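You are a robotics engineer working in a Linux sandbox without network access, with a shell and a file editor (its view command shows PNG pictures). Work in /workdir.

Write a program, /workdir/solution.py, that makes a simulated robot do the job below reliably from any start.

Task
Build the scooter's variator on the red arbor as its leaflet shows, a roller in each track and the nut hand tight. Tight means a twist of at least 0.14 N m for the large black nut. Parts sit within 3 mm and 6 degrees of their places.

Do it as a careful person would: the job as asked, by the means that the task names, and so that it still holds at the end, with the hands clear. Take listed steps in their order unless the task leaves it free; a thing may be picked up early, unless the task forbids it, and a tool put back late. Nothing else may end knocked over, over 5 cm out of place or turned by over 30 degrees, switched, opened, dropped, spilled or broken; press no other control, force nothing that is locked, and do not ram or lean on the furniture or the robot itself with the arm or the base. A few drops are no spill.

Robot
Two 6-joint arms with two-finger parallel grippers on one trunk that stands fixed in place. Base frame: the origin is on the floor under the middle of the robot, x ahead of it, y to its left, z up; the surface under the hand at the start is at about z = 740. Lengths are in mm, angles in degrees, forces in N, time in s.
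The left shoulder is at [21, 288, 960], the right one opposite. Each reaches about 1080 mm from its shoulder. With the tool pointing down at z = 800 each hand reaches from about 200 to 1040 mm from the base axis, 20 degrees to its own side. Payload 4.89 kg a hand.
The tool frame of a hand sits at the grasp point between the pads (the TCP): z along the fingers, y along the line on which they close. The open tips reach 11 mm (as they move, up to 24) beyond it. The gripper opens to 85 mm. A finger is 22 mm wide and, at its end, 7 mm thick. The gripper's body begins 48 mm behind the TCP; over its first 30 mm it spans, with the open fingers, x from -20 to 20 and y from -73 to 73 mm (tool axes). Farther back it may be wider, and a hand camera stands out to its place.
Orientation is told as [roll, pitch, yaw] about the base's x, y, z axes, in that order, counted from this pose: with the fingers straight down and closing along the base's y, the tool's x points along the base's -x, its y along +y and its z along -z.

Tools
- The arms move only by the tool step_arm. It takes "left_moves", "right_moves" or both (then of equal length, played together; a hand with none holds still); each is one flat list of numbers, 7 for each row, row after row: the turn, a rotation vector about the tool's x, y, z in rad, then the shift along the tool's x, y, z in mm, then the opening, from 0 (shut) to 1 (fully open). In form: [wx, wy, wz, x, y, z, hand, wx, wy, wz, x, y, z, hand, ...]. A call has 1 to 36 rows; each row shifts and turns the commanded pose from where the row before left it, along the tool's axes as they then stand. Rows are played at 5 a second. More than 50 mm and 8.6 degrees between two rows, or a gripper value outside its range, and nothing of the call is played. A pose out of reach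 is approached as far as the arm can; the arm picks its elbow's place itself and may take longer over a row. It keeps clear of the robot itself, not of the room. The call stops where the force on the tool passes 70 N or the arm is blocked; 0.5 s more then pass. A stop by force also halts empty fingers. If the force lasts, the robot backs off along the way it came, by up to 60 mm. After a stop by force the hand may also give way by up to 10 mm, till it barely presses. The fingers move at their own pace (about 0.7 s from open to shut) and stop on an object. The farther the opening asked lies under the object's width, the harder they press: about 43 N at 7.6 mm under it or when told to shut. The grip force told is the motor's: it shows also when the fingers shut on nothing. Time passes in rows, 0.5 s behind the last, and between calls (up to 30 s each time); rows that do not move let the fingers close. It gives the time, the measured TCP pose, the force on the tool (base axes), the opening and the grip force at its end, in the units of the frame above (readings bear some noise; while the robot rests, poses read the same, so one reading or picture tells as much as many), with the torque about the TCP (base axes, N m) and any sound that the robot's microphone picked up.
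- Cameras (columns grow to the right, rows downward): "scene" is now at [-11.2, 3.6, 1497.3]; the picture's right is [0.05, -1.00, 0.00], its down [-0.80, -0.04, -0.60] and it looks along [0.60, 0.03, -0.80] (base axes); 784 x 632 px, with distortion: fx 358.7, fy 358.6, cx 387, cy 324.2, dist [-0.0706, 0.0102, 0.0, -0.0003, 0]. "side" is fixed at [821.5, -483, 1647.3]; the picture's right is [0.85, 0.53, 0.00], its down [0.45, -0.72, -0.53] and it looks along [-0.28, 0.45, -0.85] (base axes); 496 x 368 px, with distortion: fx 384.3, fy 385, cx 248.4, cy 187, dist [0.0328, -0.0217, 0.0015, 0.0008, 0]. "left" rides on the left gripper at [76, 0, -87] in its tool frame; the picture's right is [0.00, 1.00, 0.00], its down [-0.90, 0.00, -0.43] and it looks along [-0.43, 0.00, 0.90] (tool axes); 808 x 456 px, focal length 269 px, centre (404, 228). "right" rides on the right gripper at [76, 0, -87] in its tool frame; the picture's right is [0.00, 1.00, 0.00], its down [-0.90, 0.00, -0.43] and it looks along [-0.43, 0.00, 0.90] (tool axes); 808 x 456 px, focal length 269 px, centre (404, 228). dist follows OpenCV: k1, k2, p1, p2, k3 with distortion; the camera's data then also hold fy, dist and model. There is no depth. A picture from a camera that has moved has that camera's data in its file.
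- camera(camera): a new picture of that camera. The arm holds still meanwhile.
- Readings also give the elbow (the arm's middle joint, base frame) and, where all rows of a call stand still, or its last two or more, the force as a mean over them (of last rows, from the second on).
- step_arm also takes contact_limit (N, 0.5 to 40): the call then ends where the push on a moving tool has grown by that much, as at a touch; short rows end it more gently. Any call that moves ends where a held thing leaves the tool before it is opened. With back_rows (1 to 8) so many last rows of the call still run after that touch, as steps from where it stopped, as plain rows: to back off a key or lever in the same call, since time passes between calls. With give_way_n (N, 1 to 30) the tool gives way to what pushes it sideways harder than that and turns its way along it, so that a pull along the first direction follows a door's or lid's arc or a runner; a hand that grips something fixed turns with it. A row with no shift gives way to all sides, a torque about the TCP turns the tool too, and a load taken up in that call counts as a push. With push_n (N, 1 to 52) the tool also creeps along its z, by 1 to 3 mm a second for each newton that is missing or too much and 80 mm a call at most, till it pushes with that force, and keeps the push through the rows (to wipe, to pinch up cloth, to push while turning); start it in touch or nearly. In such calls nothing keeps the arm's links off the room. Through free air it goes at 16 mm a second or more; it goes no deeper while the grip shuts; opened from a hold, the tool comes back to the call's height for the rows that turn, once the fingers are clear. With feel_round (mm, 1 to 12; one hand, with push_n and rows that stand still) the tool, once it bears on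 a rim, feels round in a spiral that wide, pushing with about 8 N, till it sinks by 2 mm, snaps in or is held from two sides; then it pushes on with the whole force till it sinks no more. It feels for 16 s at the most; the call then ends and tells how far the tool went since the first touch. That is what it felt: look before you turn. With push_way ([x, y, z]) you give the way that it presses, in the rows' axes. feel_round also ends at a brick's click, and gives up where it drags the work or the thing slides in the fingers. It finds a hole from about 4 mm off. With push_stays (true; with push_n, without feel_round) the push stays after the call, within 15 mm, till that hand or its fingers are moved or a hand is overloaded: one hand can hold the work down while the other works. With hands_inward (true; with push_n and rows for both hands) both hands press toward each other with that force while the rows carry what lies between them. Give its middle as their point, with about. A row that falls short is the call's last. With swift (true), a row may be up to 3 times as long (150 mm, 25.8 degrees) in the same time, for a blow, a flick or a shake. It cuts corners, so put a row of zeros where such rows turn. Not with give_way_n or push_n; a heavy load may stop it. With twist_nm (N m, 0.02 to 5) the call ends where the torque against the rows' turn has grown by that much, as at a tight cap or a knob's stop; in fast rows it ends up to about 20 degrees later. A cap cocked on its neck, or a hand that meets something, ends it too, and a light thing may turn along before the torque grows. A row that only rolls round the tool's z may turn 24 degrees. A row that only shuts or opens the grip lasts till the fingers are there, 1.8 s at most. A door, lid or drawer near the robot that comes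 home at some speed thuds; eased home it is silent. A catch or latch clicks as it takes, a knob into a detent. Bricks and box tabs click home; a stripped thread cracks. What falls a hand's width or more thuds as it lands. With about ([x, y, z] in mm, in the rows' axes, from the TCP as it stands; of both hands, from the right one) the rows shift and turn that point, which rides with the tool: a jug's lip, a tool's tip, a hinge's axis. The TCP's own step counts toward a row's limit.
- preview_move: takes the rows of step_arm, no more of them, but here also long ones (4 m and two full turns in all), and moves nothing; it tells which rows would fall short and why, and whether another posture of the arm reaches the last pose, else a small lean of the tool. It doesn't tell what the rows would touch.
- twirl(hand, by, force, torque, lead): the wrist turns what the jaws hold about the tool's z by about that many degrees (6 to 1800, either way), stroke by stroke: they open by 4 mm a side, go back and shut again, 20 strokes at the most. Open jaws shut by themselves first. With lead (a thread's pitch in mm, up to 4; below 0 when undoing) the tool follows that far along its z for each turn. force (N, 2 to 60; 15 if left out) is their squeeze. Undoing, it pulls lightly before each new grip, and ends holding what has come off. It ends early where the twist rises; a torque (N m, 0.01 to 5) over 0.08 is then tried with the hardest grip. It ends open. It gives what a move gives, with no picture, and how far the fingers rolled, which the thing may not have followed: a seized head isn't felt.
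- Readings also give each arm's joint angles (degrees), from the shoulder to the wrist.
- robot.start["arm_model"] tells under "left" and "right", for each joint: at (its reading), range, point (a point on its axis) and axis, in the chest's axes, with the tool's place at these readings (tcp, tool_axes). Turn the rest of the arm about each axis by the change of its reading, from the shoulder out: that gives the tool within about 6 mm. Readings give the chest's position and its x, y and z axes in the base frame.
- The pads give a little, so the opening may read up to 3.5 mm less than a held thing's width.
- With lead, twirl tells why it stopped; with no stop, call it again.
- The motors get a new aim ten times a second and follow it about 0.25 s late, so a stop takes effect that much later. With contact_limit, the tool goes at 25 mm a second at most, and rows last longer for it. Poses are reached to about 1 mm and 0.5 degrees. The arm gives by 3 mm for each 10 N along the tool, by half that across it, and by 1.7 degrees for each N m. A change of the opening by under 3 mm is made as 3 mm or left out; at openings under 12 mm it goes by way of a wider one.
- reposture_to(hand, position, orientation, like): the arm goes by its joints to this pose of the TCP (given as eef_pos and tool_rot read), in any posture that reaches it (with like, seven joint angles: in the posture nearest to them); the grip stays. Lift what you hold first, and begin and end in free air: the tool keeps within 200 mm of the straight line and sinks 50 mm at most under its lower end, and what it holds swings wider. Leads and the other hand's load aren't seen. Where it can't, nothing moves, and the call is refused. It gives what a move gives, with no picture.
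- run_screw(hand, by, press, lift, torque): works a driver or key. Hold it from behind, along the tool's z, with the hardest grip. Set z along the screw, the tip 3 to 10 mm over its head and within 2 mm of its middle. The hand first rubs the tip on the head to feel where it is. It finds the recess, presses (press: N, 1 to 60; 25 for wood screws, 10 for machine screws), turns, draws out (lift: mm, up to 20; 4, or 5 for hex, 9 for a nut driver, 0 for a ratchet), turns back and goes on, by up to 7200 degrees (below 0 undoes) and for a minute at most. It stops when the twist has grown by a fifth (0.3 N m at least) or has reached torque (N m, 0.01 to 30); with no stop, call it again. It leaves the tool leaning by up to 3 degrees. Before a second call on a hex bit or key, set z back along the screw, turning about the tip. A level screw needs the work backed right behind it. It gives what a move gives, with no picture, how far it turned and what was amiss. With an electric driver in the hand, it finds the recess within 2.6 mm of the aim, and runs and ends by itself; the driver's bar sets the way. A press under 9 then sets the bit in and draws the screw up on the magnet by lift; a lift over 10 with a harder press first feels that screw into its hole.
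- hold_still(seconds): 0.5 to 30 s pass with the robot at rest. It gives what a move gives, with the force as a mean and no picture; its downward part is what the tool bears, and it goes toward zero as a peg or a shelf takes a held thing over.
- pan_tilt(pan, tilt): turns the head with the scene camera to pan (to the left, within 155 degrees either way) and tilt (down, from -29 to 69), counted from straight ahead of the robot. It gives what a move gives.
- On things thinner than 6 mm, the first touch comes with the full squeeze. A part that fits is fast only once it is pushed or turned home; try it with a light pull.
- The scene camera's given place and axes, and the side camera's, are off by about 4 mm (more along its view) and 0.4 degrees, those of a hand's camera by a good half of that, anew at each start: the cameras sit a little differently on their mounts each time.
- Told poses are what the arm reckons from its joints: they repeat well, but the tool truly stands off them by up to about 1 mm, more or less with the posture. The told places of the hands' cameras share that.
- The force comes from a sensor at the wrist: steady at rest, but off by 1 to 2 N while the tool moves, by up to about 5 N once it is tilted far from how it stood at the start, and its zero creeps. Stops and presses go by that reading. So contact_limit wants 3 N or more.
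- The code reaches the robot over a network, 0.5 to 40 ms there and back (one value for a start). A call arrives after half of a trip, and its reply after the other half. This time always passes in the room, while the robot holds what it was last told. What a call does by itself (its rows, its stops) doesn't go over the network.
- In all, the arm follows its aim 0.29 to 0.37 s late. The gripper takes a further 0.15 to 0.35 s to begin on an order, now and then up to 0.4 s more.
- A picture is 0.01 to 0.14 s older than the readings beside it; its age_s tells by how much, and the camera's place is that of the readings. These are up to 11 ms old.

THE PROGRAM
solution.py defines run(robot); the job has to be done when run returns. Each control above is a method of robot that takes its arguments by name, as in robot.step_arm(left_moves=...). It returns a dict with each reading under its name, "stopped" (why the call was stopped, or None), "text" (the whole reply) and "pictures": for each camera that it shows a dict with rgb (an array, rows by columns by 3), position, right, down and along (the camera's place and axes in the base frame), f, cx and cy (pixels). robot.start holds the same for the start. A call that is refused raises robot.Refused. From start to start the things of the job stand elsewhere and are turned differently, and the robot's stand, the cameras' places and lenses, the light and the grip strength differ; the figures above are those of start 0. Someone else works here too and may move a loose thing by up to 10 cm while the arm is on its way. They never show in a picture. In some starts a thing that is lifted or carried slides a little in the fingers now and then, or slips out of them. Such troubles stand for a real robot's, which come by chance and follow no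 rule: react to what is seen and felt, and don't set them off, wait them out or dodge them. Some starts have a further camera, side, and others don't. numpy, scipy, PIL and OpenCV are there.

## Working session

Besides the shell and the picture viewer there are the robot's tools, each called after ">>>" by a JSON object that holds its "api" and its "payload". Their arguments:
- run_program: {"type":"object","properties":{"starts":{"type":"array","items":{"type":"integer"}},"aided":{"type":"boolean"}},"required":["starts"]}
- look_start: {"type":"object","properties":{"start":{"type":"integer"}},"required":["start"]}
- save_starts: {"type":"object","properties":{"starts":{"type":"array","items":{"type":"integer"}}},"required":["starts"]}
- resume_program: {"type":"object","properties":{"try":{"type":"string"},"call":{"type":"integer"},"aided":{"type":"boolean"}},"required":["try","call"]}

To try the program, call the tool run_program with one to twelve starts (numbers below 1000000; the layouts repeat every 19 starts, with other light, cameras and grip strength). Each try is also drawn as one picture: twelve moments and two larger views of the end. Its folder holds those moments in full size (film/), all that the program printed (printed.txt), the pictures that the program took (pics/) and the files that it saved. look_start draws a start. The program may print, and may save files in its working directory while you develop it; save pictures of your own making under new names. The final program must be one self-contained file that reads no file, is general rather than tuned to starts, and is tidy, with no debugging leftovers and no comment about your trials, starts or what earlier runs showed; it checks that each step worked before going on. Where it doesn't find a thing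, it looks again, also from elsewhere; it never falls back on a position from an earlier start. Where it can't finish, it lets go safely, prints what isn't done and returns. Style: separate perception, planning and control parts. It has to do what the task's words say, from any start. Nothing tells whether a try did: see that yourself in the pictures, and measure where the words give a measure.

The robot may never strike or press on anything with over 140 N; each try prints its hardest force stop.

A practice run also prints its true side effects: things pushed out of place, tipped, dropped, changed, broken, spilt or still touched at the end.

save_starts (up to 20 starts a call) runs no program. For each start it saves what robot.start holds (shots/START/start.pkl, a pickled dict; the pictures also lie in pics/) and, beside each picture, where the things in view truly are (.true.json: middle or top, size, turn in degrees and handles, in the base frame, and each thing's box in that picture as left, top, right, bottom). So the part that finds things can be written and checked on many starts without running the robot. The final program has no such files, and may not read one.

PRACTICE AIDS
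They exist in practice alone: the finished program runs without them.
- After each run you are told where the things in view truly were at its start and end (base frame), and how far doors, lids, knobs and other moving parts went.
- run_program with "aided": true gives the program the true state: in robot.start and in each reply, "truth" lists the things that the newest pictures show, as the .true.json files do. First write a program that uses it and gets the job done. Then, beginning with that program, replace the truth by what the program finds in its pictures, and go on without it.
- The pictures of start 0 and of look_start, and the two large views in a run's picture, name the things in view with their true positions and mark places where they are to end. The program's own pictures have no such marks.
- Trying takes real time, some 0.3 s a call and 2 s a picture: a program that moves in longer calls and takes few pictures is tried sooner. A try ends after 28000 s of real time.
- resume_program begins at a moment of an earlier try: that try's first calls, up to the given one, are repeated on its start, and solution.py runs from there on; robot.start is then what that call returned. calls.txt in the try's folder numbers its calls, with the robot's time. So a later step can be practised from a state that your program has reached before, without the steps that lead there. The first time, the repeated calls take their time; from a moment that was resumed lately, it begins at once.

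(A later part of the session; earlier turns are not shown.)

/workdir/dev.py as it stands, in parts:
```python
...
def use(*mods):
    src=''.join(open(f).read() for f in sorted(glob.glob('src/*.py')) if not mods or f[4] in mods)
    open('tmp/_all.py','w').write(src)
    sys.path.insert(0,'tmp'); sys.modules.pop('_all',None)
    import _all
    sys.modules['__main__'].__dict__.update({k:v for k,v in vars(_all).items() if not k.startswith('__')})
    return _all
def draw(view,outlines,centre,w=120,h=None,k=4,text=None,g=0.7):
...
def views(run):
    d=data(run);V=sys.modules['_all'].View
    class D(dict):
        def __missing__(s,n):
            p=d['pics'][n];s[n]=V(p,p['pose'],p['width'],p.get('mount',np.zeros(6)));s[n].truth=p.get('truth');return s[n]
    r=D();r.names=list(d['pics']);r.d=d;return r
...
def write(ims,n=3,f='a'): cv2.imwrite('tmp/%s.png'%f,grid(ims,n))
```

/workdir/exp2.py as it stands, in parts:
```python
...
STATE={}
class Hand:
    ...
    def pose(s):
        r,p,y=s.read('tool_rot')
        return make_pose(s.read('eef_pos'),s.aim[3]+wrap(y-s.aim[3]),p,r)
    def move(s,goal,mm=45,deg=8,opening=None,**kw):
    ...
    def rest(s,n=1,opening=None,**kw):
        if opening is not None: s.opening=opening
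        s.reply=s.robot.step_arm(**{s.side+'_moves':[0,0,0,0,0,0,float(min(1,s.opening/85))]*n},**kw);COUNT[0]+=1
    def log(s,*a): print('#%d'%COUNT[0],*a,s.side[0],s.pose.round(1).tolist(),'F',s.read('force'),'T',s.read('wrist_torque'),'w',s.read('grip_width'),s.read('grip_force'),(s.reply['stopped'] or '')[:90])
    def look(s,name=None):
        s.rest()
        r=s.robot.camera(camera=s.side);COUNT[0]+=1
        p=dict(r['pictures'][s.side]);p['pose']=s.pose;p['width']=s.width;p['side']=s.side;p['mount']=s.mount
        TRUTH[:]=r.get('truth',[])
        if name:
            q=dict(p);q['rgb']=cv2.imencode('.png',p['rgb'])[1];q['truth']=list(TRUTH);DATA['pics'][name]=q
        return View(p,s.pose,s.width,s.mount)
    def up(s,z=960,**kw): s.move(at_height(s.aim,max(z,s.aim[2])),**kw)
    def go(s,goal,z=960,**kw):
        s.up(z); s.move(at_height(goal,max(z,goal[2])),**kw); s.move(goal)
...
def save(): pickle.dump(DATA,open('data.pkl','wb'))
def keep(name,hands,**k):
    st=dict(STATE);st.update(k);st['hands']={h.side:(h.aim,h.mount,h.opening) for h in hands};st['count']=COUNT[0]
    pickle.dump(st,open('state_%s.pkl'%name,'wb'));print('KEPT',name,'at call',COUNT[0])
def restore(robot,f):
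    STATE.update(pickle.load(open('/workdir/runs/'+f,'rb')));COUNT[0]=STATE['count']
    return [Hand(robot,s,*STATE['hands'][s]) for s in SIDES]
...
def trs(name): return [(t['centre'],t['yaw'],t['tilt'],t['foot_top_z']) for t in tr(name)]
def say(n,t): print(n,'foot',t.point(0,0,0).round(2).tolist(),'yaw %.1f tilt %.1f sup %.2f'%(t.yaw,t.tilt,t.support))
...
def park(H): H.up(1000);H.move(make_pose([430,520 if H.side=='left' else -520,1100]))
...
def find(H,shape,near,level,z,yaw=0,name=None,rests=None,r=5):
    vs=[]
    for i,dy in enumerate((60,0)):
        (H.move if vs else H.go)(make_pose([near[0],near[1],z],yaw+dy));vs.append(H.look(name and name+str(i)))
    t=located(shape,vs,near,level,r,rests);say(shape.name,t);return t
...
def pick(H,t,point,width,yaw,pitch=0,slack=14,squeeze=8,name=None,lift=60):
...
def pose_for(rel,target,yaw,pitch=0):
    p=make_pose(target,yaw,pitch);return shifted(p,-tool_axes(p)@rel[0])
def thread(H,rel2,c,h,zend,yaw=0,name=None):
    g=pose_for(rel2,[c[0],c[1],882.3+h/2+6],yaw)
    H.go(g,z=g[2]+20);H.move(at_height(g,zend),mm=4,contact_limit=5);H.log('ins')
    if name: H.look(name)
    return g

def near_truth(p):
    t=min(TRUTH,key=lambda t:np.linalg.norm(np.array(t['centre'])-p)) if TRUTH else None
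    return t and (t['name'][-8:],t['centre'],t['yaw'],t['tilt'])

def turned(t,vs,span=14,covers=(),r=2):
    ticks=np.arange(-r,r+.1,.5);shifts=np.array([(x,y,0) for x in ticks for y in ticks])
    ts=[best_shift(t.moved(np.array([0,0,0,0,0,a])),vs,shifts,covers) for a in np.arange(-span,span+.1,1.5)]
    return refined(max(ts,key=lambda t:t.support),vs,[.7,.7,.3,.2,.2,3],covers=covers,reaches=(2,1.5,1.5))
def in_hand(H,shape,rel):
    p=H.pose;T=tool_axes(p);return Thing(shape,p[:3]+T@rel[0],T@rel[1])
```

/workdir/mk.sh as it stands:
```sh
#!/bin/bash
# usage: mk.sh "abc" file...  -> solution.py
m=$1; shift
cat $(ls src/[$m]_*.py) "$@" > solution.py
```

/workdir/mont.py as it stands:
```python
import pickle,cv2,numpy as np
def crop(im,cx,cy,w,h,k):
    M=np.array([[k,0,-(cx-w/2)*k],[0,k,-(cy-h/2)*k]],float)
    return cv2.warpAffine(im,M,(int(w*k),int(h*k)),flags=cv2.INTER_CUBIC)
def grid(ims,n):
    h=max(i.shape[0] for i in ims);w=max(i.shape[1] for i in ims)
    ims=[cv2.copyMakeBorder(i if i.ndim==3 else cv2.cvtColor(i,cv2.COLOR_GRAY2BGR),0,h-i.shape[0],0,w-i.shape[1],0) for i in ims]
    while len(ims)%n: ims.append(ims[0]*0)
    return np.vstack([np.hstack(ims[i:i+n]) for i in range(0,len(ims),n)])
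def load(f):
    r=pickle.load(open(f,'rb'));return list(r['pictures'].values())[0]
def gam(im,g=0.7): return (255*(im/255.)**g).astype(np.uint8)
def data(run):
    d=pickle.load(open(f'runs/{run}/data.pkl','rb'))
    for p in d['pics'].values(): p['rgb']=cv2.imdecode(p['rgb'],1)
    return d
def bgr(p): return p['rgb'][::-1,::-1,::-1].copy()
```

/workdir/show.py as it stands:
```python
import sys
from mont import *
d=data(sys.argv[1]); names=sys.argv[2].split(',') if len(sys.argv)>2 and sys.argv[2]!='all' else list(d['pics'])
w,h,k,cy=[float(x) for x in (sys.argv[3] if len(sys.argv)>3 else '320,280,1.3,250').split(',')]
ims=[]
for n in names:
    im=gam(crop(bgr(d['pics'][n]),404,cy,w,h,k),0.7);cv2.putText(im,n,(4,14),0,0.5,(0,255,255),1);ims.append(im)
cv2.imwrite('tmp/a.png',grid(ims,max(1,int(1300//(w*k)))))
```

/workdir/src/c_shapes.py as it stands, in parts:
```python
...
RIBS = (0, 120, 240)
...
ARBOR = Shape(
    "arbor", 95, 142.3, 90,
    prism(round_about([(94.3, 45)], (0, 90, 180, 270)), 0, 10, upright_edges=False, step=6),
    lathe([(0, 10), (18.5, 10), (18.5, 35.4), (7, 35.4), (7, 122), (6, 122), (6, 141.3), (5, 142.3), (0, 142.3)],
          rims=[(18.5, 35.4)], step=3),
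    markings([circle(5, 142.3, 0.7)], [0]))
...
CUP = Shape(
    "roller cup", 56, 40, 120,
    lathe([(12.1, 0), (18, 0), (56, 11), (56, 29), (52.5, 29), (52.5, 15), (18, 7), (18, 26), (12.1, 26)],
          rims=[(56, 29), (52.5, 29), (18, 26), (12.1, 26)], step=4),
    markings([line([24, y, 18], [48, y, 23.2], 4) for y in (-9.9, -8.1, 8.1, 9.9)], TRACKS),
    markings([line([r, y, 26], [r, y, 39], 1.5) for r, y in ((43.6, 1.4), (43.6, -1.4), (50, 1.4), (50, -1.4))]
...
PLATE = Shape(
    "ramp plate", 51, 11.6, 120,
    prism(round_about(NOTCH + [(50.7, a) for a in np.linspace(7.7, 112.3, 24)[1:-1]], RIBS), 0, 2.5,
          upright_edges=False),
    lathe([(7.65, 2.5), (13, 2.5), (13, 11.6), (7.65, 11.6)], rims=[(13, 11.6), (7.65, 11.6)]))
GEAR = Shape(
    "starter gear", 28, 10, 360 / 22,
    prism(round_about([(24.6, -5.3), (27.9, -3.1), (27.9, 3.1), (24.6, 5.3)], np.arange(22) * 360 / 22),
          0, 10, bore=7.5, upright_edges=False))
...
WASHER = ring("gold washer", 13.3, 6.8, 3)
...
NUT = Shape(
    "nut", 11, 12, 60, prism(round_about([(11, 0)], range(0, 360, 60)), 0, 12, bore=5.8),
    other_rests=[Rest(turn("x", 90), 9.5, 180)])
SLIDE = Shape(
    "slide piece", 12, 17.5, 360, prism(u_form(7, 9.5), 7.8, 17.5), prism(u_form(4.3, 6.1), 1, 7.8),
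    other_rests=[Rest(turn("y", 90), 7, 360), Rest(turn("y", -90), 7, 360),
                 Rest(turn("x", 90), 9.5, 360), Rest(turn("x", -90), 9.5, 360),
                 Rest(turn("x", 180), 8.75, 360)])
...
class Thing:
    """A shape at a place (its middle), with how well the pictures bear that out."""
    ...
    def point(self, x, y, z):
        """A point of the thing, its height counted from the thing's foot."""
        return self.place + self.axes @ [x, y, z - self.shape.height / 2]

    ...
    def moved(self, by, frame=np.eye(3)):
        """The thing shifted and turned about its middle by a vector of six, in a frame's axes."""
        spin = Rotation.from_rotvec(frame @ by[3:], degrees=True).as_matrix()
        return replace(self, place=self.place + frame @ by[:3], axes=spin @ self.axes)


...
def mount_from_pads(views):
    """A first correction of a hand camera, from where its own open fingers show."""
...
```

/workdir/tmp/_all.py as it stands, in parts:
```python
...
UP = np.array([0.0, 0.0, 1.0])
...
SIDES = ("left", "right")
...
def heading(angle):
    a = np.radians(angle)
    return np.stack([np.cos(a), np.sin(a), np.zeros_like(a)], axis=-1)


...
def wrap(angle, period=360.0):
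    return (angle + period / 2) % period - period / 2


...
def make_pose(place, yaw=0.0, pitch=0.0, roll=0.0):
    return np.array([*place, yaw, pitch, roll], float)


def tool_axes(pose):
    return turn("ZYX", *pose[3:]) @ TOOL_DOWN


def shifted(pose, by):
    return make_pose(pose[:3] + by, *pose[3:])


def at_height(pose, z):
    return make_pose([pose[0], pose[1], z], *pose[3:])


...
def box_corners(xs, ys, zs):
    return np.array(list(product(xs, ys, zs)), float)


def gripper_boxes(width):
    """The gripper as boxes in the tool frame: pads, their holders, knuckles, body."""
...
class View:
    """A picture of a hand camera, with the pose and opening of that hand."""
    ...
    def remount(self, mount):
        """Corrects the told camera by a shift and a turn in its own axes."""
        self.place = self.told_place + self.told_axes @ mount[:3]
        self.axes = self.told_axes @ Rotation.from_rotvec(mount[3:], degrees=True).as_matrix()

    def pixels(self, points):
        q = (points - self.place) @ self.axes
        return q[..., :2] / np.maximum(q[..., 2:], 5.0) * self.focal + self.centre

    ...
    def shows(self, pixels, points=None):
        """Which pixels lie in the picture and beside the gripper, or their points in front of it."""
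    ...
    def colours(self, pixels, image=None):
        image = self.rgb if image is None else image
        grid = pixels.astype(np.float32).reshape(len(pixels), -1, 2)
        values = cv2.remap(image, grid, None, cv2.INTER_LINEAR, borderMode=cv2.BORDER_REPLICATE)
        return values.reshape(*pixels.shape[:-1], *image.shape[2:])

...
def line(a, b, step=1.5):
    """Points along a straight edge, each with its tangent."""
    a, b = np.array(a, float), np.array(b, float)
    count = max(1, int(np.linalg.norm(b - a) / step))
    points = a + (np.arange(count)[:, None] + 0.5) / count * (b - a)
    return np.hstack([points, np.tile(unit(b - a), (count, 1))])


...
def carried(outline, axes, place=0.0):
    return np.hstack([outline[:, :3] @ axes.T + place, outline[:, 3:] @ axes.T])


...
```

View /workdir/tmp/a.png

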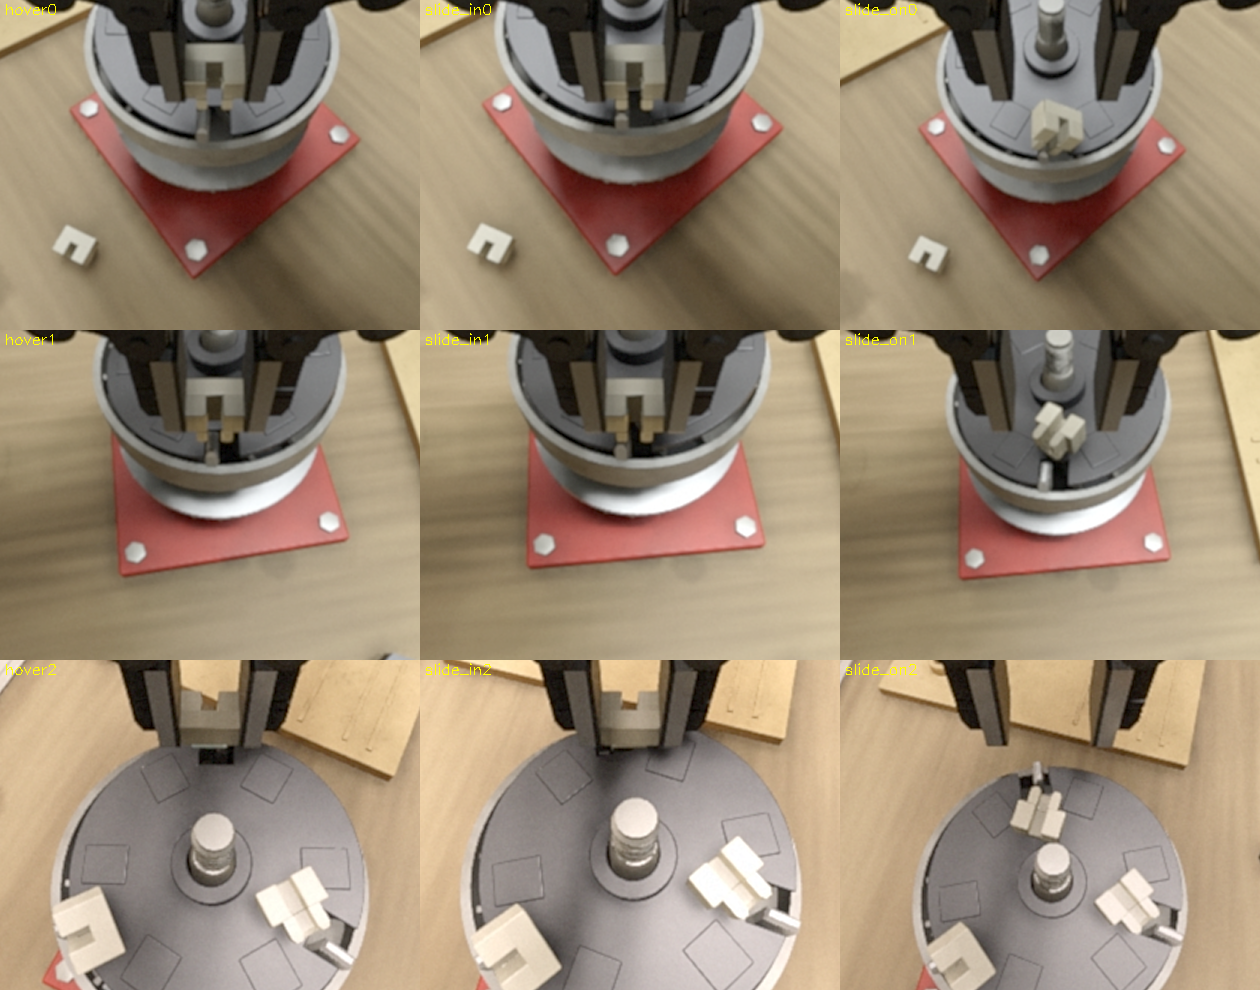

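```bash
cd /workdir
cat > e1.py <<'EOF'
def run(robot):
    f=lambda T:[(t['name'][-6:],t['centre'],t['yaw'],t['tilt']) for t in T if t['centre'][2]>829 and 'slide' not in t['name']]
    print(f(robot.start['truth']))
    robot.hold_still(seconds=20)
    print(f(robot.camera(camera='left')['truth']))
EOF
./mk.sh abc exp2.py e1.py
cat > t7.py <<'EOF'
from dev import *
use('a','b','c')
V=views('015_start0')
ims=[]
for n in V.names[:5]:
    v=V[n];p,w=V.d['pics'][n]['other'];T=tool_axes(p)
    pts=[]
    for box in gripper_boxes(w)+[((76,76.1),(0,0.1),(-87,-86.9))]:
        c=box_corners(*box)
        pts+=[line(c[i],c[j],4) for i in range(8) for j in range(i) if (c[i]!=c[j]).sum()==1]
    o=carried(np.vstack(pts),T,p[:3])
    ims.append(draw(v,[o],p[:3]+UP*90,260,300,1.65,n,0.5))
write(ims)
EOF
python3 t7.py
```

```text
(no output)
```

>>> {"api": "resume_program", "payload": {"try": "013_start0", "call": 386, "aided": true}}

```text
start 0: the program ran to its end; ended at 505 s after 2 calls; force stops 0; side effects: none; picture: runs/016_start0/film.png
truly, at the start (base frame, mm): vaned pulley face middle [429.0, 74.0, 757.0], turned -81.0 degrees; ribbed roller cup middle [426.0, 348.0, 760.0], turned 135.0 degrees; notched ramp plate middle [696.0, 192.0, 746.0], turned 163.0 degrees; starter gear middle [843.0, 303.0, 745.0], turned 98.0 degrees; wide copper shim middle [719.0, -186.0, 760.0], turned -94.0 degrees; steel drive sleeve middle [719.0, -81.0, 755.0], turned 23.0 degrees; gold washer middle [711.0, -289.0, 760.0], turned -94.0 degrees; blue roller weight middle [542.0, -177.0, 759.0], turned -4.0 degrees; blue roller weight middle [536.0, -247.0, 759.0], turned -4.0 degrees; blue roller weight middle [531.0, -317.0, 759.0], turned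 -4.0 degrees; blue roller weight middle [592.0, -181.0, 759.0], turned -4.0 degrees; blue roller weight middle [586.0, -251.0, 759.0], turned -4.0 degrees; blue roller weight middle [581.0, -321.0, 759.0], turned -4.0 degrees; cream slide piece middle [584.0, 117.0, 749.0], turned 85.0 degrees; cream slide piece middle [671.0, -226.0, 759.0], turned -50.0 degrees; cream slide piece middle [699.0, 6.0, 749.0], turned 27.0 degrees
truly, at the end (base frame, mm): vaned pulley face middle [592.0, -8.0, 793.0], turned -68.0 degrees; ribbed roller cup middle [592.0, -8.0, 831.0], turned 138.0 degrees; notched ramp plate middle [591.0, -8.0, 849.0], turned 142.0 degrees; starter gear middle [843.0, 303.0, 745.0], turned 98.0 degrees; gold washer middle [711.0, -289.0, 760.0], turned -94.0 degrees; blue roller weight middle [561.0, -19.0, 835.0], turned 103.0 degrees; blue roller weight middle [586.0, -37.0, 831.0], turned -103.0 degrees; cream slide piece middle [584.0, 117.0, 749.0], turned 85.0 degrees; cream slide piece middle [671.0, -226.0, 759.0], turned -50.0 degrees; cream slide piece middle [699.0, 6.0, 749.0], turned 27.0 degrees; large black nut middle [451.0, -79.0, 746.0], turned 92.0 degrees; roller board middle [632.0, -254.0, 752.0], turned -94.0 degrees; variator leaflet middle [889.0, -25.0, 873.0], turned -87.0 degrees; finned cylinder barrel middle [569.0, -578.0, 771.0], turned -90.0 degrees; green base gasket middle [573.0, -443.0, 757.0], turned -90.0 degrees; gasket rest middle [628.0, -443.0, 748.0], turned -90.0 degrees
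[('er cup', [592.0, -8.0, 831.0], 138.0, 0), (' plate', [591.0, -8.0, 849.0], 142.0, 7), ('weight', [561.0, -19.0, 835.0], 103.0, 39), ('weight', [586.0, -37.0, 831.0], -103.0, 90), ('eaflet', [889.0, -25.0, 873.0], -87.0, 0)]
[('er cup', [592.0, -8.0, 831.0], 138.0, 0), (' plate', [591.0, -8.0, 849.0], 142.0, 7), ('weight', [561.0, -19.0, 835.0], 103.0, 39), ('weight', [586.0, -37.0, 831.0], -103.0, 90), ('eaflet', [889.0, -25.0, 873.0], -87.0, 0)]
```

View /workdir/tmp/a.png

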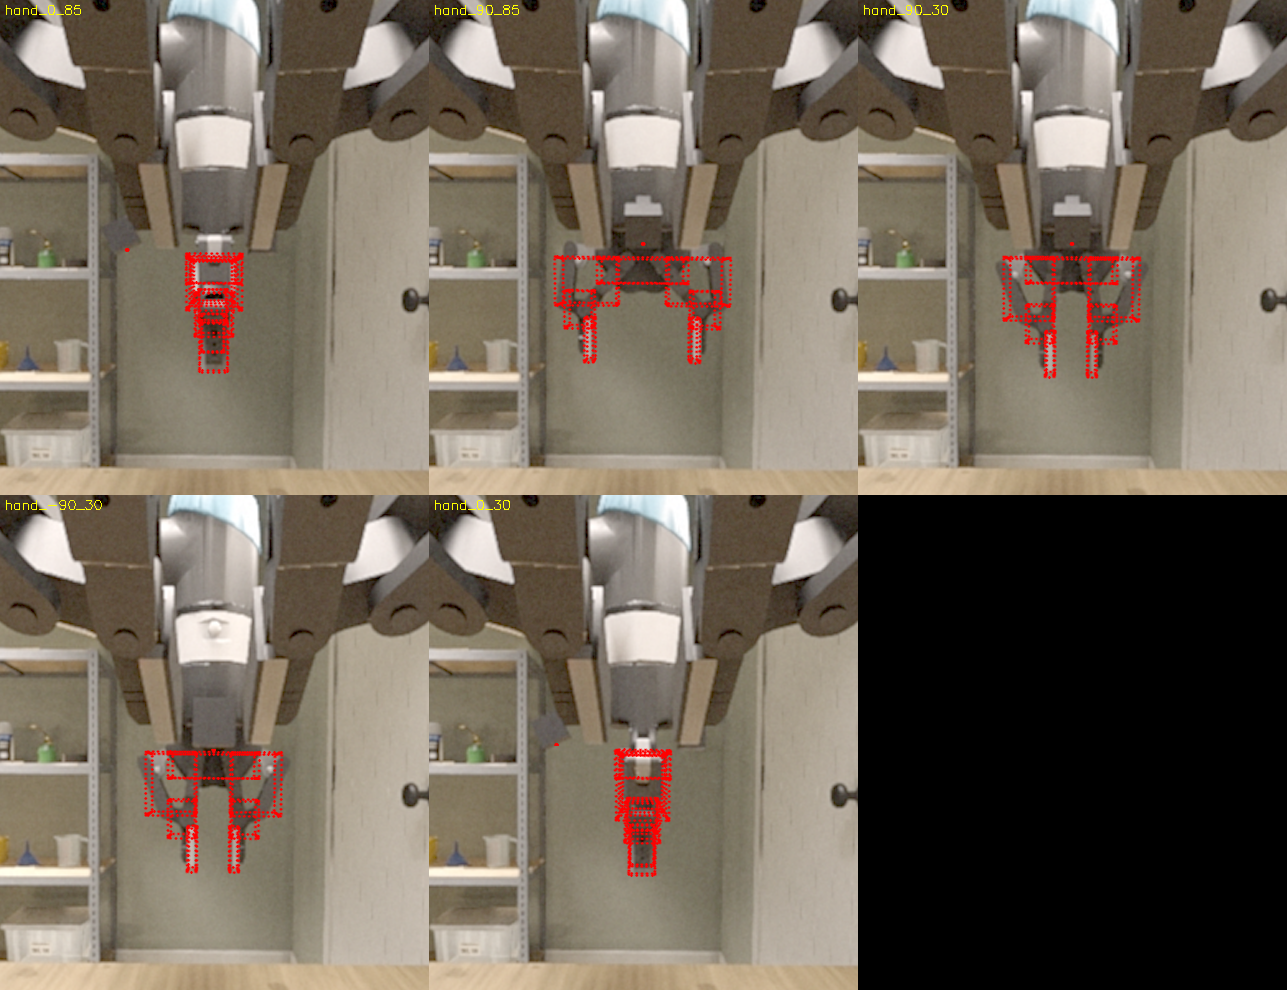

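```bash
cd /workdir
cat > e1.py <<'EOF'
def run(robot):
    L,R=restore(robot,'010_start0/state_rollers.pkl')
    A={s:Thing(ARBOR,*STATE['arbor'][s]) for s in SIDES}
    aL=A['left'];c=aL.point(0,0,142.3);cR=A['right'].point(0,0,142.3)
    cup=Thing(CUP,*STATE['cupR'])
    park(R)
    L.go(make_pose([*c[:2],910]));cup=turned(cup,[L.look('cupL')],covers=[aL]);say('cup',cup)
    p=find(L,PLATE,[696,192],740,850,name='plate')
    yaw=wrap(p.yaw-cup.yaw,120)
    rel,rel2=pick(L,p,p.point(0,0,4.5),26,yaw,name='plate_held')
    yaw=L.aim[3]+wrap(cup.yaw-in_hand(L,PLATE,rel2).yaw,120)
    g=pose_for(rel2,[c[0],c[1],882.3+5.8+6],yaw)
    L.go(g,z=g[2]+20);L.move(at_height(g,865),mm=3,contact_limit=5);L.log('ins')
    L.rest(3,38);L.up(910)
    plate=Thing(PLATE,np.array([592,-8,846.8]),cup.axes)
    for k,(H,x,y,z) in enumerate([(L,584,117,740),(L,699,6,740),(R,671,-226,750)]):
        if H is R: park(L)
        s=find(H,SLIDE,[x,y],z,z+110,rests=SLIDE.rests[:1],yaw=[-90,-180,-30][k])
        rel,rel2=pick(H,s,s.point(0,0,9.5),19,[s.yaw-180,s.yaw-180,s.yaw][k],name='slide_held%d'%k,lift=30)
        def seat(t):
            a=t.yaw+RIBS[k]
            off=in_hand(H,SLIDE,rel2).yaw-H.pose[3]
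            yaw=wrap(a-off+(50 if H is L else -25))-(50 if H is L else -25)
            return pose_for(rel2,[*(t.place+43.1*heading(a))[:2],841.3+2.5-7.8+8.75],yaw)
        H.go(shifted(seat(plate),UP*25),z=920);v=H.look('hover%d'%k);held=in_hand(H,SLIDE,rel2)
        plate=turned(plate,[v],covers=[A[H.side],held],r=1);say('plate',plate)
        cup=turned(cup,[v],covers=[A[H.side],held,plate],span=6);say('cup',cup);print(trs('plate'),trs('cup'))
        g=seat(cup);H.move(shifted(g,UP*18));H.move(shifted(g,UP*9.5),mm=2,contact_limit=4);H.log('rib',g.round(1))
        g=seat(plate);H.move(shifted(g,UP*9.5),mm=1,contact_limit=6);H.move(shifted(g,-UP*3),mm=2,contact_limit=4);H.log('put',g.round(1));H.look('slide_in%d'%k);print(near_truth(g[:3]-UP*24))
        H.rest(3,26);H.up(920);H.look('slide_on%d'%k);print(near_truth(g[:3]-UP*24),trs('plate'),trs('cup'))
    w=find(R,WASHER,[711,-289],758.5,830,name='washer');park(R)
    t=find(L,GEAR,[843,303],740,840,name='gear',yaw=-30)
    rel,rel2=pick(L,t,t.point(0,0,2.5),56,0,name='gear_held')
    thread(L,rel2,c,10,870,name='gear_in');L.rest(3,66);L.up(920);L.look('gear_on');print(trs('gear'));park(L)
    rel,rel2=pick(R,w,w.point(0,0,0.3),27,0,name='washer_held',squeeze=4)
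    thread(R,rel2,cR,3,880,name='washer_in');R.rest(3,38);R.up(920);R.look('washer_on');print(trs('washer'))
    n=find(R,NUT,[451,-79],740,820,name='nut',rests=NUT.rests[:1])
    rel,rel2=pick(R,n,n.point(0,0,3),19,wrap(n.yaw,60),name='nut_held')
    STATE['rel']=rel2
    g=pose_for(rel2,[cR[0],cR[1],882.3+6+6],0);R.go(g,z=g[2]+20);R.look('nut_over')
    keep('nut',[L,R])
    R.move(shifted(g,-UP*14),mm=2,contact_limit=4);R.log('nut');R.look('nut_in')
    for i in range(3):
        R.reply=robot.twirl(hand='right',by=900,force=20,torque=0.25,lead=1.75);R.log('twirl');print([(k,v) for k,v in R.reply.items() if k not in robot.start and k!='truth'])
    R.aim=R.pose
    R.up(920);R.look('done');print(trs('nut'))
    save()
EOF
./mk.sh abc exp2.py e1.py
```

```text
(no output)
```

>>> {"api": "resume_program", "payload": {"try": "010_start0", "call": 175, "aided": true}}

```text
start 0: the program ran to its end; ended at 638 s after 224 calls; force stops 0; side effects: none; picture: runs/017_start0/film.png
truly, at the start (base frame, mm): vaned pulley face middle [429.0, 74.0, 757.0], turned -81.0 degrees; ribbed roller cup middle [426.0, 348.0, 760.0], turned 135.0 degrees; notched ramp plate middle [696.0, 192.0, 746.0], turned 163.0 degrees; starter gear middle [843.0, 303.0, 745.0], turned 98.0 degrees; wide copper shim middle [719.0, -186.0, 760.0], turned -94.0 degrees; steel drive sleeve middle [719.0, -81.0, 755.0], turned 23.0 degrees; gold washer middle [711.0, -289.0, 760.0], turned -94.0 degrees; blue roller weight middle [542.0, -177.0, 759.0], turned -4.0 degrees; blue roller weight middle [536.0, -247.0, 759.0], turned -4.0 degrees; blue roller weight middle [531.0, -317.0, 759.0], turned -4.0 degrees; blue roller weight middle [592.0, -181.0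, 759.0], turned -4.0 degrees; blue roller weight middle [586.0, -251.0, 759.0], turned -4.0 degrees; blue roller weight middle [581.0, -321.0, 759.0], turned -4.0 degrees; cream slide piece middle [584.0, 117.0, 749.0], turned 85.0 degrees; cream slide piece middle [671.0, -226.0, 759.0], turned -50.0 degrees; cream slide piece middle [699.0, 6.0, 749.0], turned 27.0 degrees
truly, at the end (base frame, mm): vaned pulley face middle [592.0, -8.0, 793.0], turned -68.0 degrees; ribbed roller cup middle [591.0, -9.0, 831.0], turned 112.0 degrees; notched ramp plate middle [591.0, -8.0, 848.0], turned 112.0 degrees; starter gear middle [592.0, -8.0, 860.0], turned 47.0 degrees; steel drive sleeve middle [591.0, -9.0, 827.0], turned 1.0 degrees; gold washer middle [592.0, -9.0, 866.0], turned 48.0 degrees; blue roller weight middle [542.0, -177.0, 759.0], turned -4.0 degrees; blue roller weight middle [536.0, -247.0, 759.0], turned -4.0 degrees; blue roller weight middle [531.0, -317.0, 759.0], turned -4.0 degrees; blue roller weight middle [592.0, -181.0, 759.0], turned -4.0 degrees; blue roller weight middle [586.0, -251.0, 759.0], turned -4.0 degrees; blue roller weight middle [581.0, -321.0, 759.0], turned -4.0 degrees; cream slide piece middle [631.0, 7.0, 847.0], turned 22.0 degrees; cream slide piece middle [585.0, -51.0, 847.0], turned -98.0 degrees; cream slide piece middle [567.0, 16.0, 850.0], turned 117.0 degrees; large black nut middle [591.0, -8.0, 874.0], turned 56.0 degrees
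 0.56  0.03 18.27] axis [-0.001 -0.002 -1.   ] sup 0.61 ('ter gear', [843.0, 303.0, 805.0], 98.0, 0)
#339 ins l [591.8, -7.8, 879.2, -0.3, 0.0, 0.2] F [-0.8, 0.2, -2.2] T [-0.08, 0.05, 0.02] w 54.0 33.2 stopped in row 11 (left hand): the force on the tool changed by as much as was asked; the 
[([592.0, -8.0, 860.0], 104.0, 11, [848.0, 872.0])]
#352 down r [710.9, -287.5, 781.6, 0.3, 0.1, 0.0] F [0.3, 0.2, 0.6] T [-0.03, 0.04, 0.0] w 41.1 0.1 
#353 shut r [710.9, -287.5, 781.6, 0.3, 0.1, 0.0] F [0.1, 0.5, 0.4] T [-0.06, 0.02, 0.0] w 26.6 20.6 
#355 lifted r [710.7, -287.6, 841.7, 0.3, 0.1, 0.0] F [1.1, 0.7, -1.2] T [-0.08, 0.17, -0.04] w 26.6 20.7 
held [-0.29 -0.85 21.84] [-0.19 -0.36 21.97] axis [ 0.001 -0.003 -1.   ] sup 0.60 ('d washer', [711.0, -288.0, 821.0], -95.0, 0)
#361 ins r [590.8, -7.3, 890.8, 0.3, 0.1, 0.0] F [1.0, 1.0, 0.6] T [-0.1, 0.08, -0.03] w 26.3 19.1 stopped in row 8 (right hand): the force on the tool changed by as much as was asked; the 
[([591.0, -9.0, 867.0], -104.0, 10, [863.0, 871.0])]
nut foot [450.78, -79.24, 739.48] yaw 2.1 tilt 0.1 sup 0.64
#380 down r [450.8, -79.6, 766.1, 2.3, 0.1, 0.0] F [0.9, 0.5, -0.2] T [-0.05, 0.15, -0.02] w 33.7 0.1 
#381 shut r [450.8, -79.6, 766.2, 2.3, 0.1, 0.0] F [0.7, 0.6, 0.0] T [-0.07, 0.12, -0.01] w 18.9 33.1 
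#383 lifted r [450.6, -79.8, 826.3, 2.3, 0.1, 0.0] F [0.6, 1.2, -0.7] T [-0.17, 0.09, -0.05] w 18.9 33.2 
held [-0.02  0.36 20.72] [ 0.06  0.24 20.76] axis [ 0.037 -0.005 -0.999] sup 0.72 ('lack nut', [450.0, -80.0, 806.0], 92.0, 0)
KEPT nut at call 390
#391 nut r [590.7, -8.1, 901.0, 0.2, -0.1, 0.0] F [0.4, 0.9, -0.1] T [-0.12, 0.08, 0.0] w 18.9 32.8 
#393 twirl r [591.2, -8.4, 899.1, 0.3, -0.4, 0.8] F [0.2, 1.2, -0.3] T [-0.16, 0.06, -0.02] w 29.2 0.0 
[('left_mean force', [0.03, -0.3, -1.32]), ('right_mean force', [0.18, 0.79, -0.3]), ('fingers rolled', 900.0), ('strokes', 7)]
#393 twirl r [590.7, -8.4, 898.0, 6.2, -0.8, 0.8] F [0.3, 0.4, -0.6] T [-0.07, 0.08, -0.03] w 29.2 0.0 the twist at the wrist rose to the torque asked for
[('left_mean force', [-0.12, -0.06, -1.36]), ('right_mean force', [0.39, 0.45, -0.3]), ('fingers rolled', 420.0), ('strokes', 8)]
#393 twirl r [590.7, -8.4, 898.1, 26.4, -1.1, 0.4] F [0.1, 0.5, -0.4] T [-0.06, 0.04, -0.02] w 29.2 0.2 the twist at the wrist rose to the torque asked for
[('left_mean force', [0.01, -0.01, -1.31]), ('right_mean force', [0.27, 0.28, -0.5]), ('fingers rolled', 32.0), ('strokes', 2)]
[([591.0, -8.0, 874.0], 56.0, 0, [868.0, 880.0])]
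```

```bash
cd /workdir && grep -v -E "down|lifted" runs/017_start0/printed.txt | head -48 | sed 's/stopped in row/SR/; s/: the force on the tool.*//; s/ T \[[^]]*\]//' | cut -c1-170; python3 show.py 017_start0 slide_in0,slide_on0,slide_in1,slide_on1,slide_in2,slide_on2,gear_in,washer_in,nut_in,done 210,180,1.5,250
```

```text
cup foot [592.0, -8.01, 811.15] yaw 51.1 tilt 0.1 sup 0.60
ramp plate foot [695.65, 192.09, 740.12] yaw 73.5 tilt 0.2 sup 0.74
#196 shut l [695.5, 192.2, 768.5, 22.4, -0.3, 0.3] F [-0.3, 0.0, 0.4] w 26.6 36.0 
held [ 0.04 -0.29 22.58] [-0.11 -0.35 23.08] axis [-0.004  0.002 -1.   ] sup 0.74 ('mp plate', [697.0, 192.0, 806.0], 163.0, 0)
#204 ins l [591.3, -8.2, 870.1, 0.0, -0.1, 0.1] F [-0.2, 0.2, -1.9] w 26.6 35.5 SR 18 (left hand)
slide piece foot [584.26, 117.12, 739.62] yaw 85.1 tilt 0.1 sup 0.54
#220 shut l [584.9, 116.9, 773.4, -94.9, 0.0, 0.1] F [-0.1, 0.6, 2.7] w 18.9 42.9 
held [ 0.17 -0.7  25.03] [ 0.86 -0.07 24.98] axis [ 0.009  0.004 -1.   ] sup 0.58 ('de piece', [585.0, 118.0, 778.0], 85.0, 0)
plate foot [591.57, -8.23, 840.75] yaw 51.3 tilt 0.1 sup 0.74
cup foot [591.8, -8.06, 811.11] yaw 53.2 tilt 0.1 sup 0.69
[([592.0, -8.0, 847.0], 141.0, 0, [841.0, 853.0])] [([592.0, -8.0, 832.0], 144.0, 0, [812.0, 852.0])]
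#231 rib [ 617.2   25.8  869.7 -126.7    0.     0. ] l [617.9, 26.3, 879.0, -126.9, 0.4, 0.2] F [-0.6, 0.3, -0.1] w 18.9 42.7 
#233 put [ 618.    24.7  869.7 -128.5    0.     0. ] l [618.8, 25.0, 867.9, -128.5, 0.4, 0.2] F [-0.3, 0.2, 0.5] w 18.9 42.9 SR 7 (left hand)
('de piece', [619.0, 26.0, 843.0], 52.0, 0)
('de piece', [619.0, 26.0, 846.0], 52.0, 0) [([591.0, -9.0, 847.0], 141.0, 0, [841.0, 853.0])] [([592.0, -8.0, 831.0], 142.0, 0, [811.0, 852.0])]
slide piece foot [698.81, 5.91, 739.47] yaw 27.1 tilt 0.0 sup 0.52
#253 shut l [699.9, 6.5, 772.9, -152.7, 0.3, 0.0] F [0.2, 0.7, 0.4] w 18.9 30.4 
held [-1.37  0.03 24.68] [-1.48  0.22 24.65] axis [ 0.014  0.006 -1.   ] sup 0.41 ('de piece', [699.0, 6.0, 779.0], 27.0, 0)
plate foot [590.43, -9.13, 840.85] yaw 50.2 tilt 0.1 sup 0.73
cup foot [592.4, -8.14, 811.13] yaw 57.6 tilt 0.1 sup 0.71
[([591.0, -9.0, 847.0], 141.0, 0, [841.0, 853.0])] [([592.0, -8.0, 831.0], 142.0, 0, [811.0, 852.0])]
#264 rib [547.8  -6.4 869.4  -3.5   0.    0. ] l [547.9, -6.6, 882.7, -3.7, -0.1, 0.3] F [-0.2, 0.9, 0.5] w 18.9 30.7 SR 5 (left hand)
#266 put [546.5  -1.7 869.4 -10.9   0.    0. ] l [547.5, -2.8, 881.8, -10.4, 0.0, 0.0] F [-0.3, -0.2, 2.1] w 18.9 30.7 SR 3 (left hand)
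('de piece', [549.0, -3.0, 858.0], 170.0, 0)
('de piece', [565.0, -9.0, 851.0], 98.0, 90) [([592.0, -9.0, 847.0], 138.0, 0, [841.0, 853.0])] [([592.0, -9.0, 831.0], 138.0, 0, [811.0, 852.0])]
slide piece foot [670.5, -225.81, 749.74] yaw -50.4 tilt 0.0 sup 0.61
#288 shut r [669.8, -225.1, 783.0, -50.1, -0.1, 0.0] F [0.2, 0.7, -0.2] w 18.9 32.9 
held [-0.94  0.08 24.51] [-0.69  0.1  24.57] axis [-0.02 -0.   -1.  ] sup 0.46 ('de piece', [671.0, -226.0, 789.0], -50.0, 0)
plate foot [591.38, -8.98, 840.66] yaw 48.6 tilt 0.2 sup 0.71
cup foot [592.09, -8.89, 811.0] yaw 52.4 tilt 0.1 sup 0.62
[([592.0, -9.0, 847.0], 138.0, 0, [841.0, 853.0])] [([592.0, -9.0, 831.0], 138.0, 0, [811.0, 852.0])]
#299 rib [608.2 -48.1 869.3 -67.8   0.    0. ] r [607.7, -47.7, 878.6, -67.6, -0.2, 0.0] F [0.5, 0.4, 0.0] w 18.9 32.8 
#301 put [604.8 -49.2 869.3 -71.6   0.    0. ] r [603.6, -49.0, 867.5, -71.5, -0.2, 0.1] F [0.4, 0.8, 1.2] w 18.9 32.3 SR 7 (right hand)
('de piece', [604.0, -50.0, 843.0], -71.0, 0)
('de piece', [604.0, -49.0, 846.0], -71.0, 0) [([591.0, -8.0, 847.0], 138.0, 0, [841.0, 853.0])] [([591.0, -9.0, 831.0], 139.0, 0, [811.0, 852.0])]
gold washer foot [711.15, -288.35, 758.26] yaw -4.8 tilt 0.0 sup 0.67
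starter gear foot [843.31, 302.71, 739.47] yaw -0.1 tilt 0.1 sup 0.58
#331 shut l [844.0, 302.7, 762.6, -0.3, -0.1, 0.2] F [0.0, 0.3, 0.1] w 55.1 38.2 
held [ 0.73 -0.06 18.13] [ 0.56  0.03 18.27] axis [-0.001 -0.002 -1.   ] sup 0.61 ('ter gear', [843.0, 303.0, 805.0], 98.0, 0)
#339 ins l [591.8, -7.8, 879.2, -0.3, 0.0, 0.2] F [-0.8, 0.2, -2.2] w 54.0 33.2 SR 11 (left hand)
[([592.0, -8.0, 860.0], 104.0, 11, [848.0, 872.0])]
#353 shut r [710.9, -287.5, 781.6, 0.3, 0.1, 0.0] F [0.1, 0.5, 0.4] w 26.6 20.6 
held [-0.29 -0.85 21.84] [-0.19 -0.36 21.97] axis [ 0.001 -0.003 -1.   ] sup 0.60 ('d washer', [711.0, -288.0, 821.0], -95.0, 0)
#361 ins r [590.8, -7.3, 890.8, 0.3, 0.1, 0.0] F [1.0, 1.0, 0.6] w 26.3 19.1 SR 8 (right hand)
[([591.0, -9.0, 867.0], -104.0, 10, [863.0, 871.0])]
nut foot [450.78, -79.24, 739.48] yaw 2.1 tilt 0.1 sup 0.64
#381 shut r [450.8, -79.6, 766.2, 2.3, 0.1, 0.0] F [0.7, 0.6, 0.0] w 18.9 33.1 
held [-0.02  0.36 20.72] [ 0.06  0.24 20.76] axis [ 0.037 -0.005 -0.999] sup 0.72 ('lack nut', [450.0, -80.0, 806.0], 92.0, 0)
```

View /workdir/tmp/a.png

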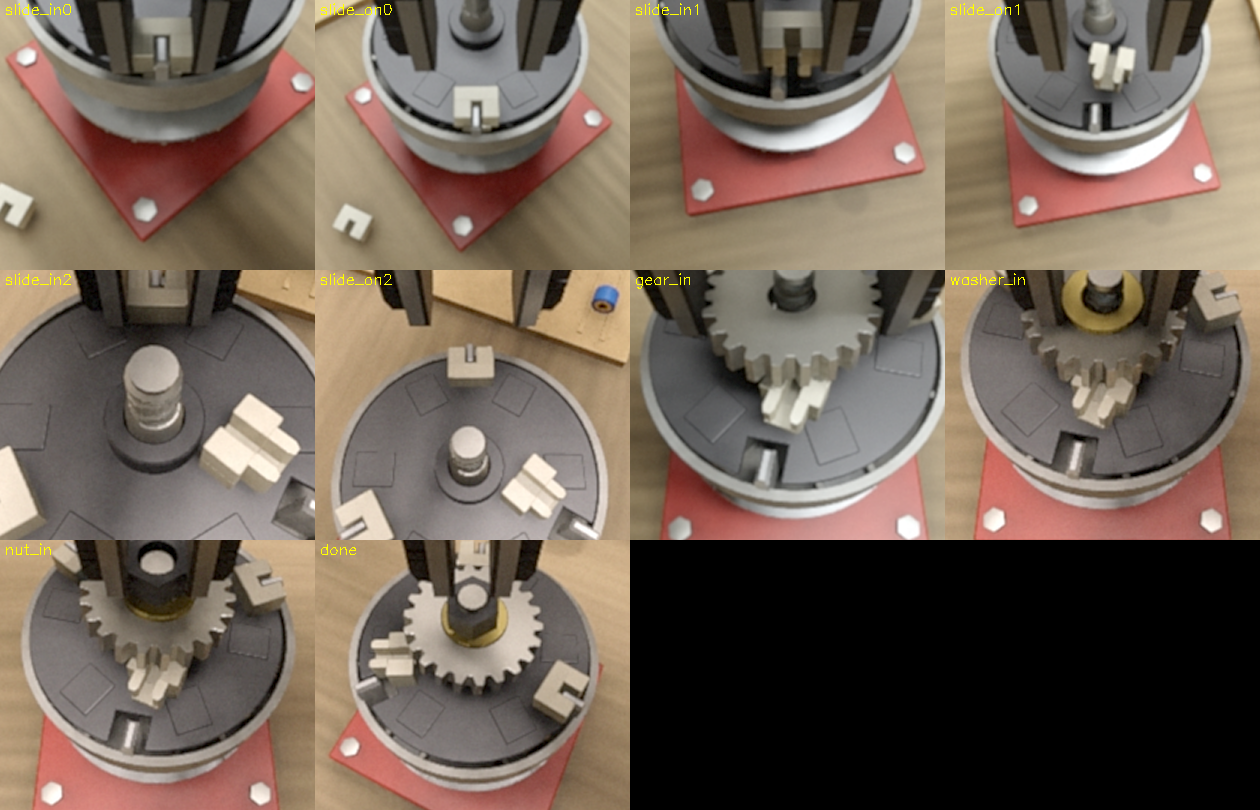

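```bash
cd /workdir
cat > t8.py <<'EOF'
from dev import *
use('a','b','c')
def survey(run):
    d=data(run);vs=[]
    for side in SIDES:
        w=[View(p,p['pose'],p['width']) for n,p in d['pics'].items() if n.startswith('survey') and p['side']==side]
        m=mount_from_pads(w[:3])
        for v in w:v.remount(m)
        vs+=w
    return d,vs
if __name__=='__main__':
  ims=[]
  X,Y=np.meshgrid(np.arange(1050,250,-1.),np.arange(620,-620,-1.),indexing='ij');G=np.stack([X,Y,X*0+750],-1)
  for s in (1,2,5,9,13):
    d,vs=survey(f'006_start{s}')
    tot=0;W=0
    for v in vs:
        px=v.pixels(G);ok=v.shows(px)
        c=v.colours(px);dist=np.linalg.norm(G-v.place,axis=-1)
        wood=np.median(c[ok&(dist<520)],axis=0)
        w=ok*(380/dist)**12
        tot=tot+w[...,None]*c/wood;W=W+w
        if s==1: print(wood.round())
    im=np.clip(tot/(W[...,None]+1e-9)*[150,125,90],0,255).astype(np.uint8)[...,::-1]
    ims.append(cv2.resize(im,None,fx=.52,fy=.52,interpolation=cv2.INTER_AREA))
    if s==13: cv2.imwrite('tmp/b.png',im)
  write(ims,2)
EOF
python3 t8.py
```

```text
[147. 116.  80.]
[126.  97.  69.]
[109.  89.  63.]
[77. 62. 43.]
[98. 79. 55.]
[130. 106.  74.]
[168. 131.  86.]
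[153. 115.  75.]
[136. 107.  72.]
[148. 113.  73.]
[166. 124.  77.]
[179. 142.  95.]
```

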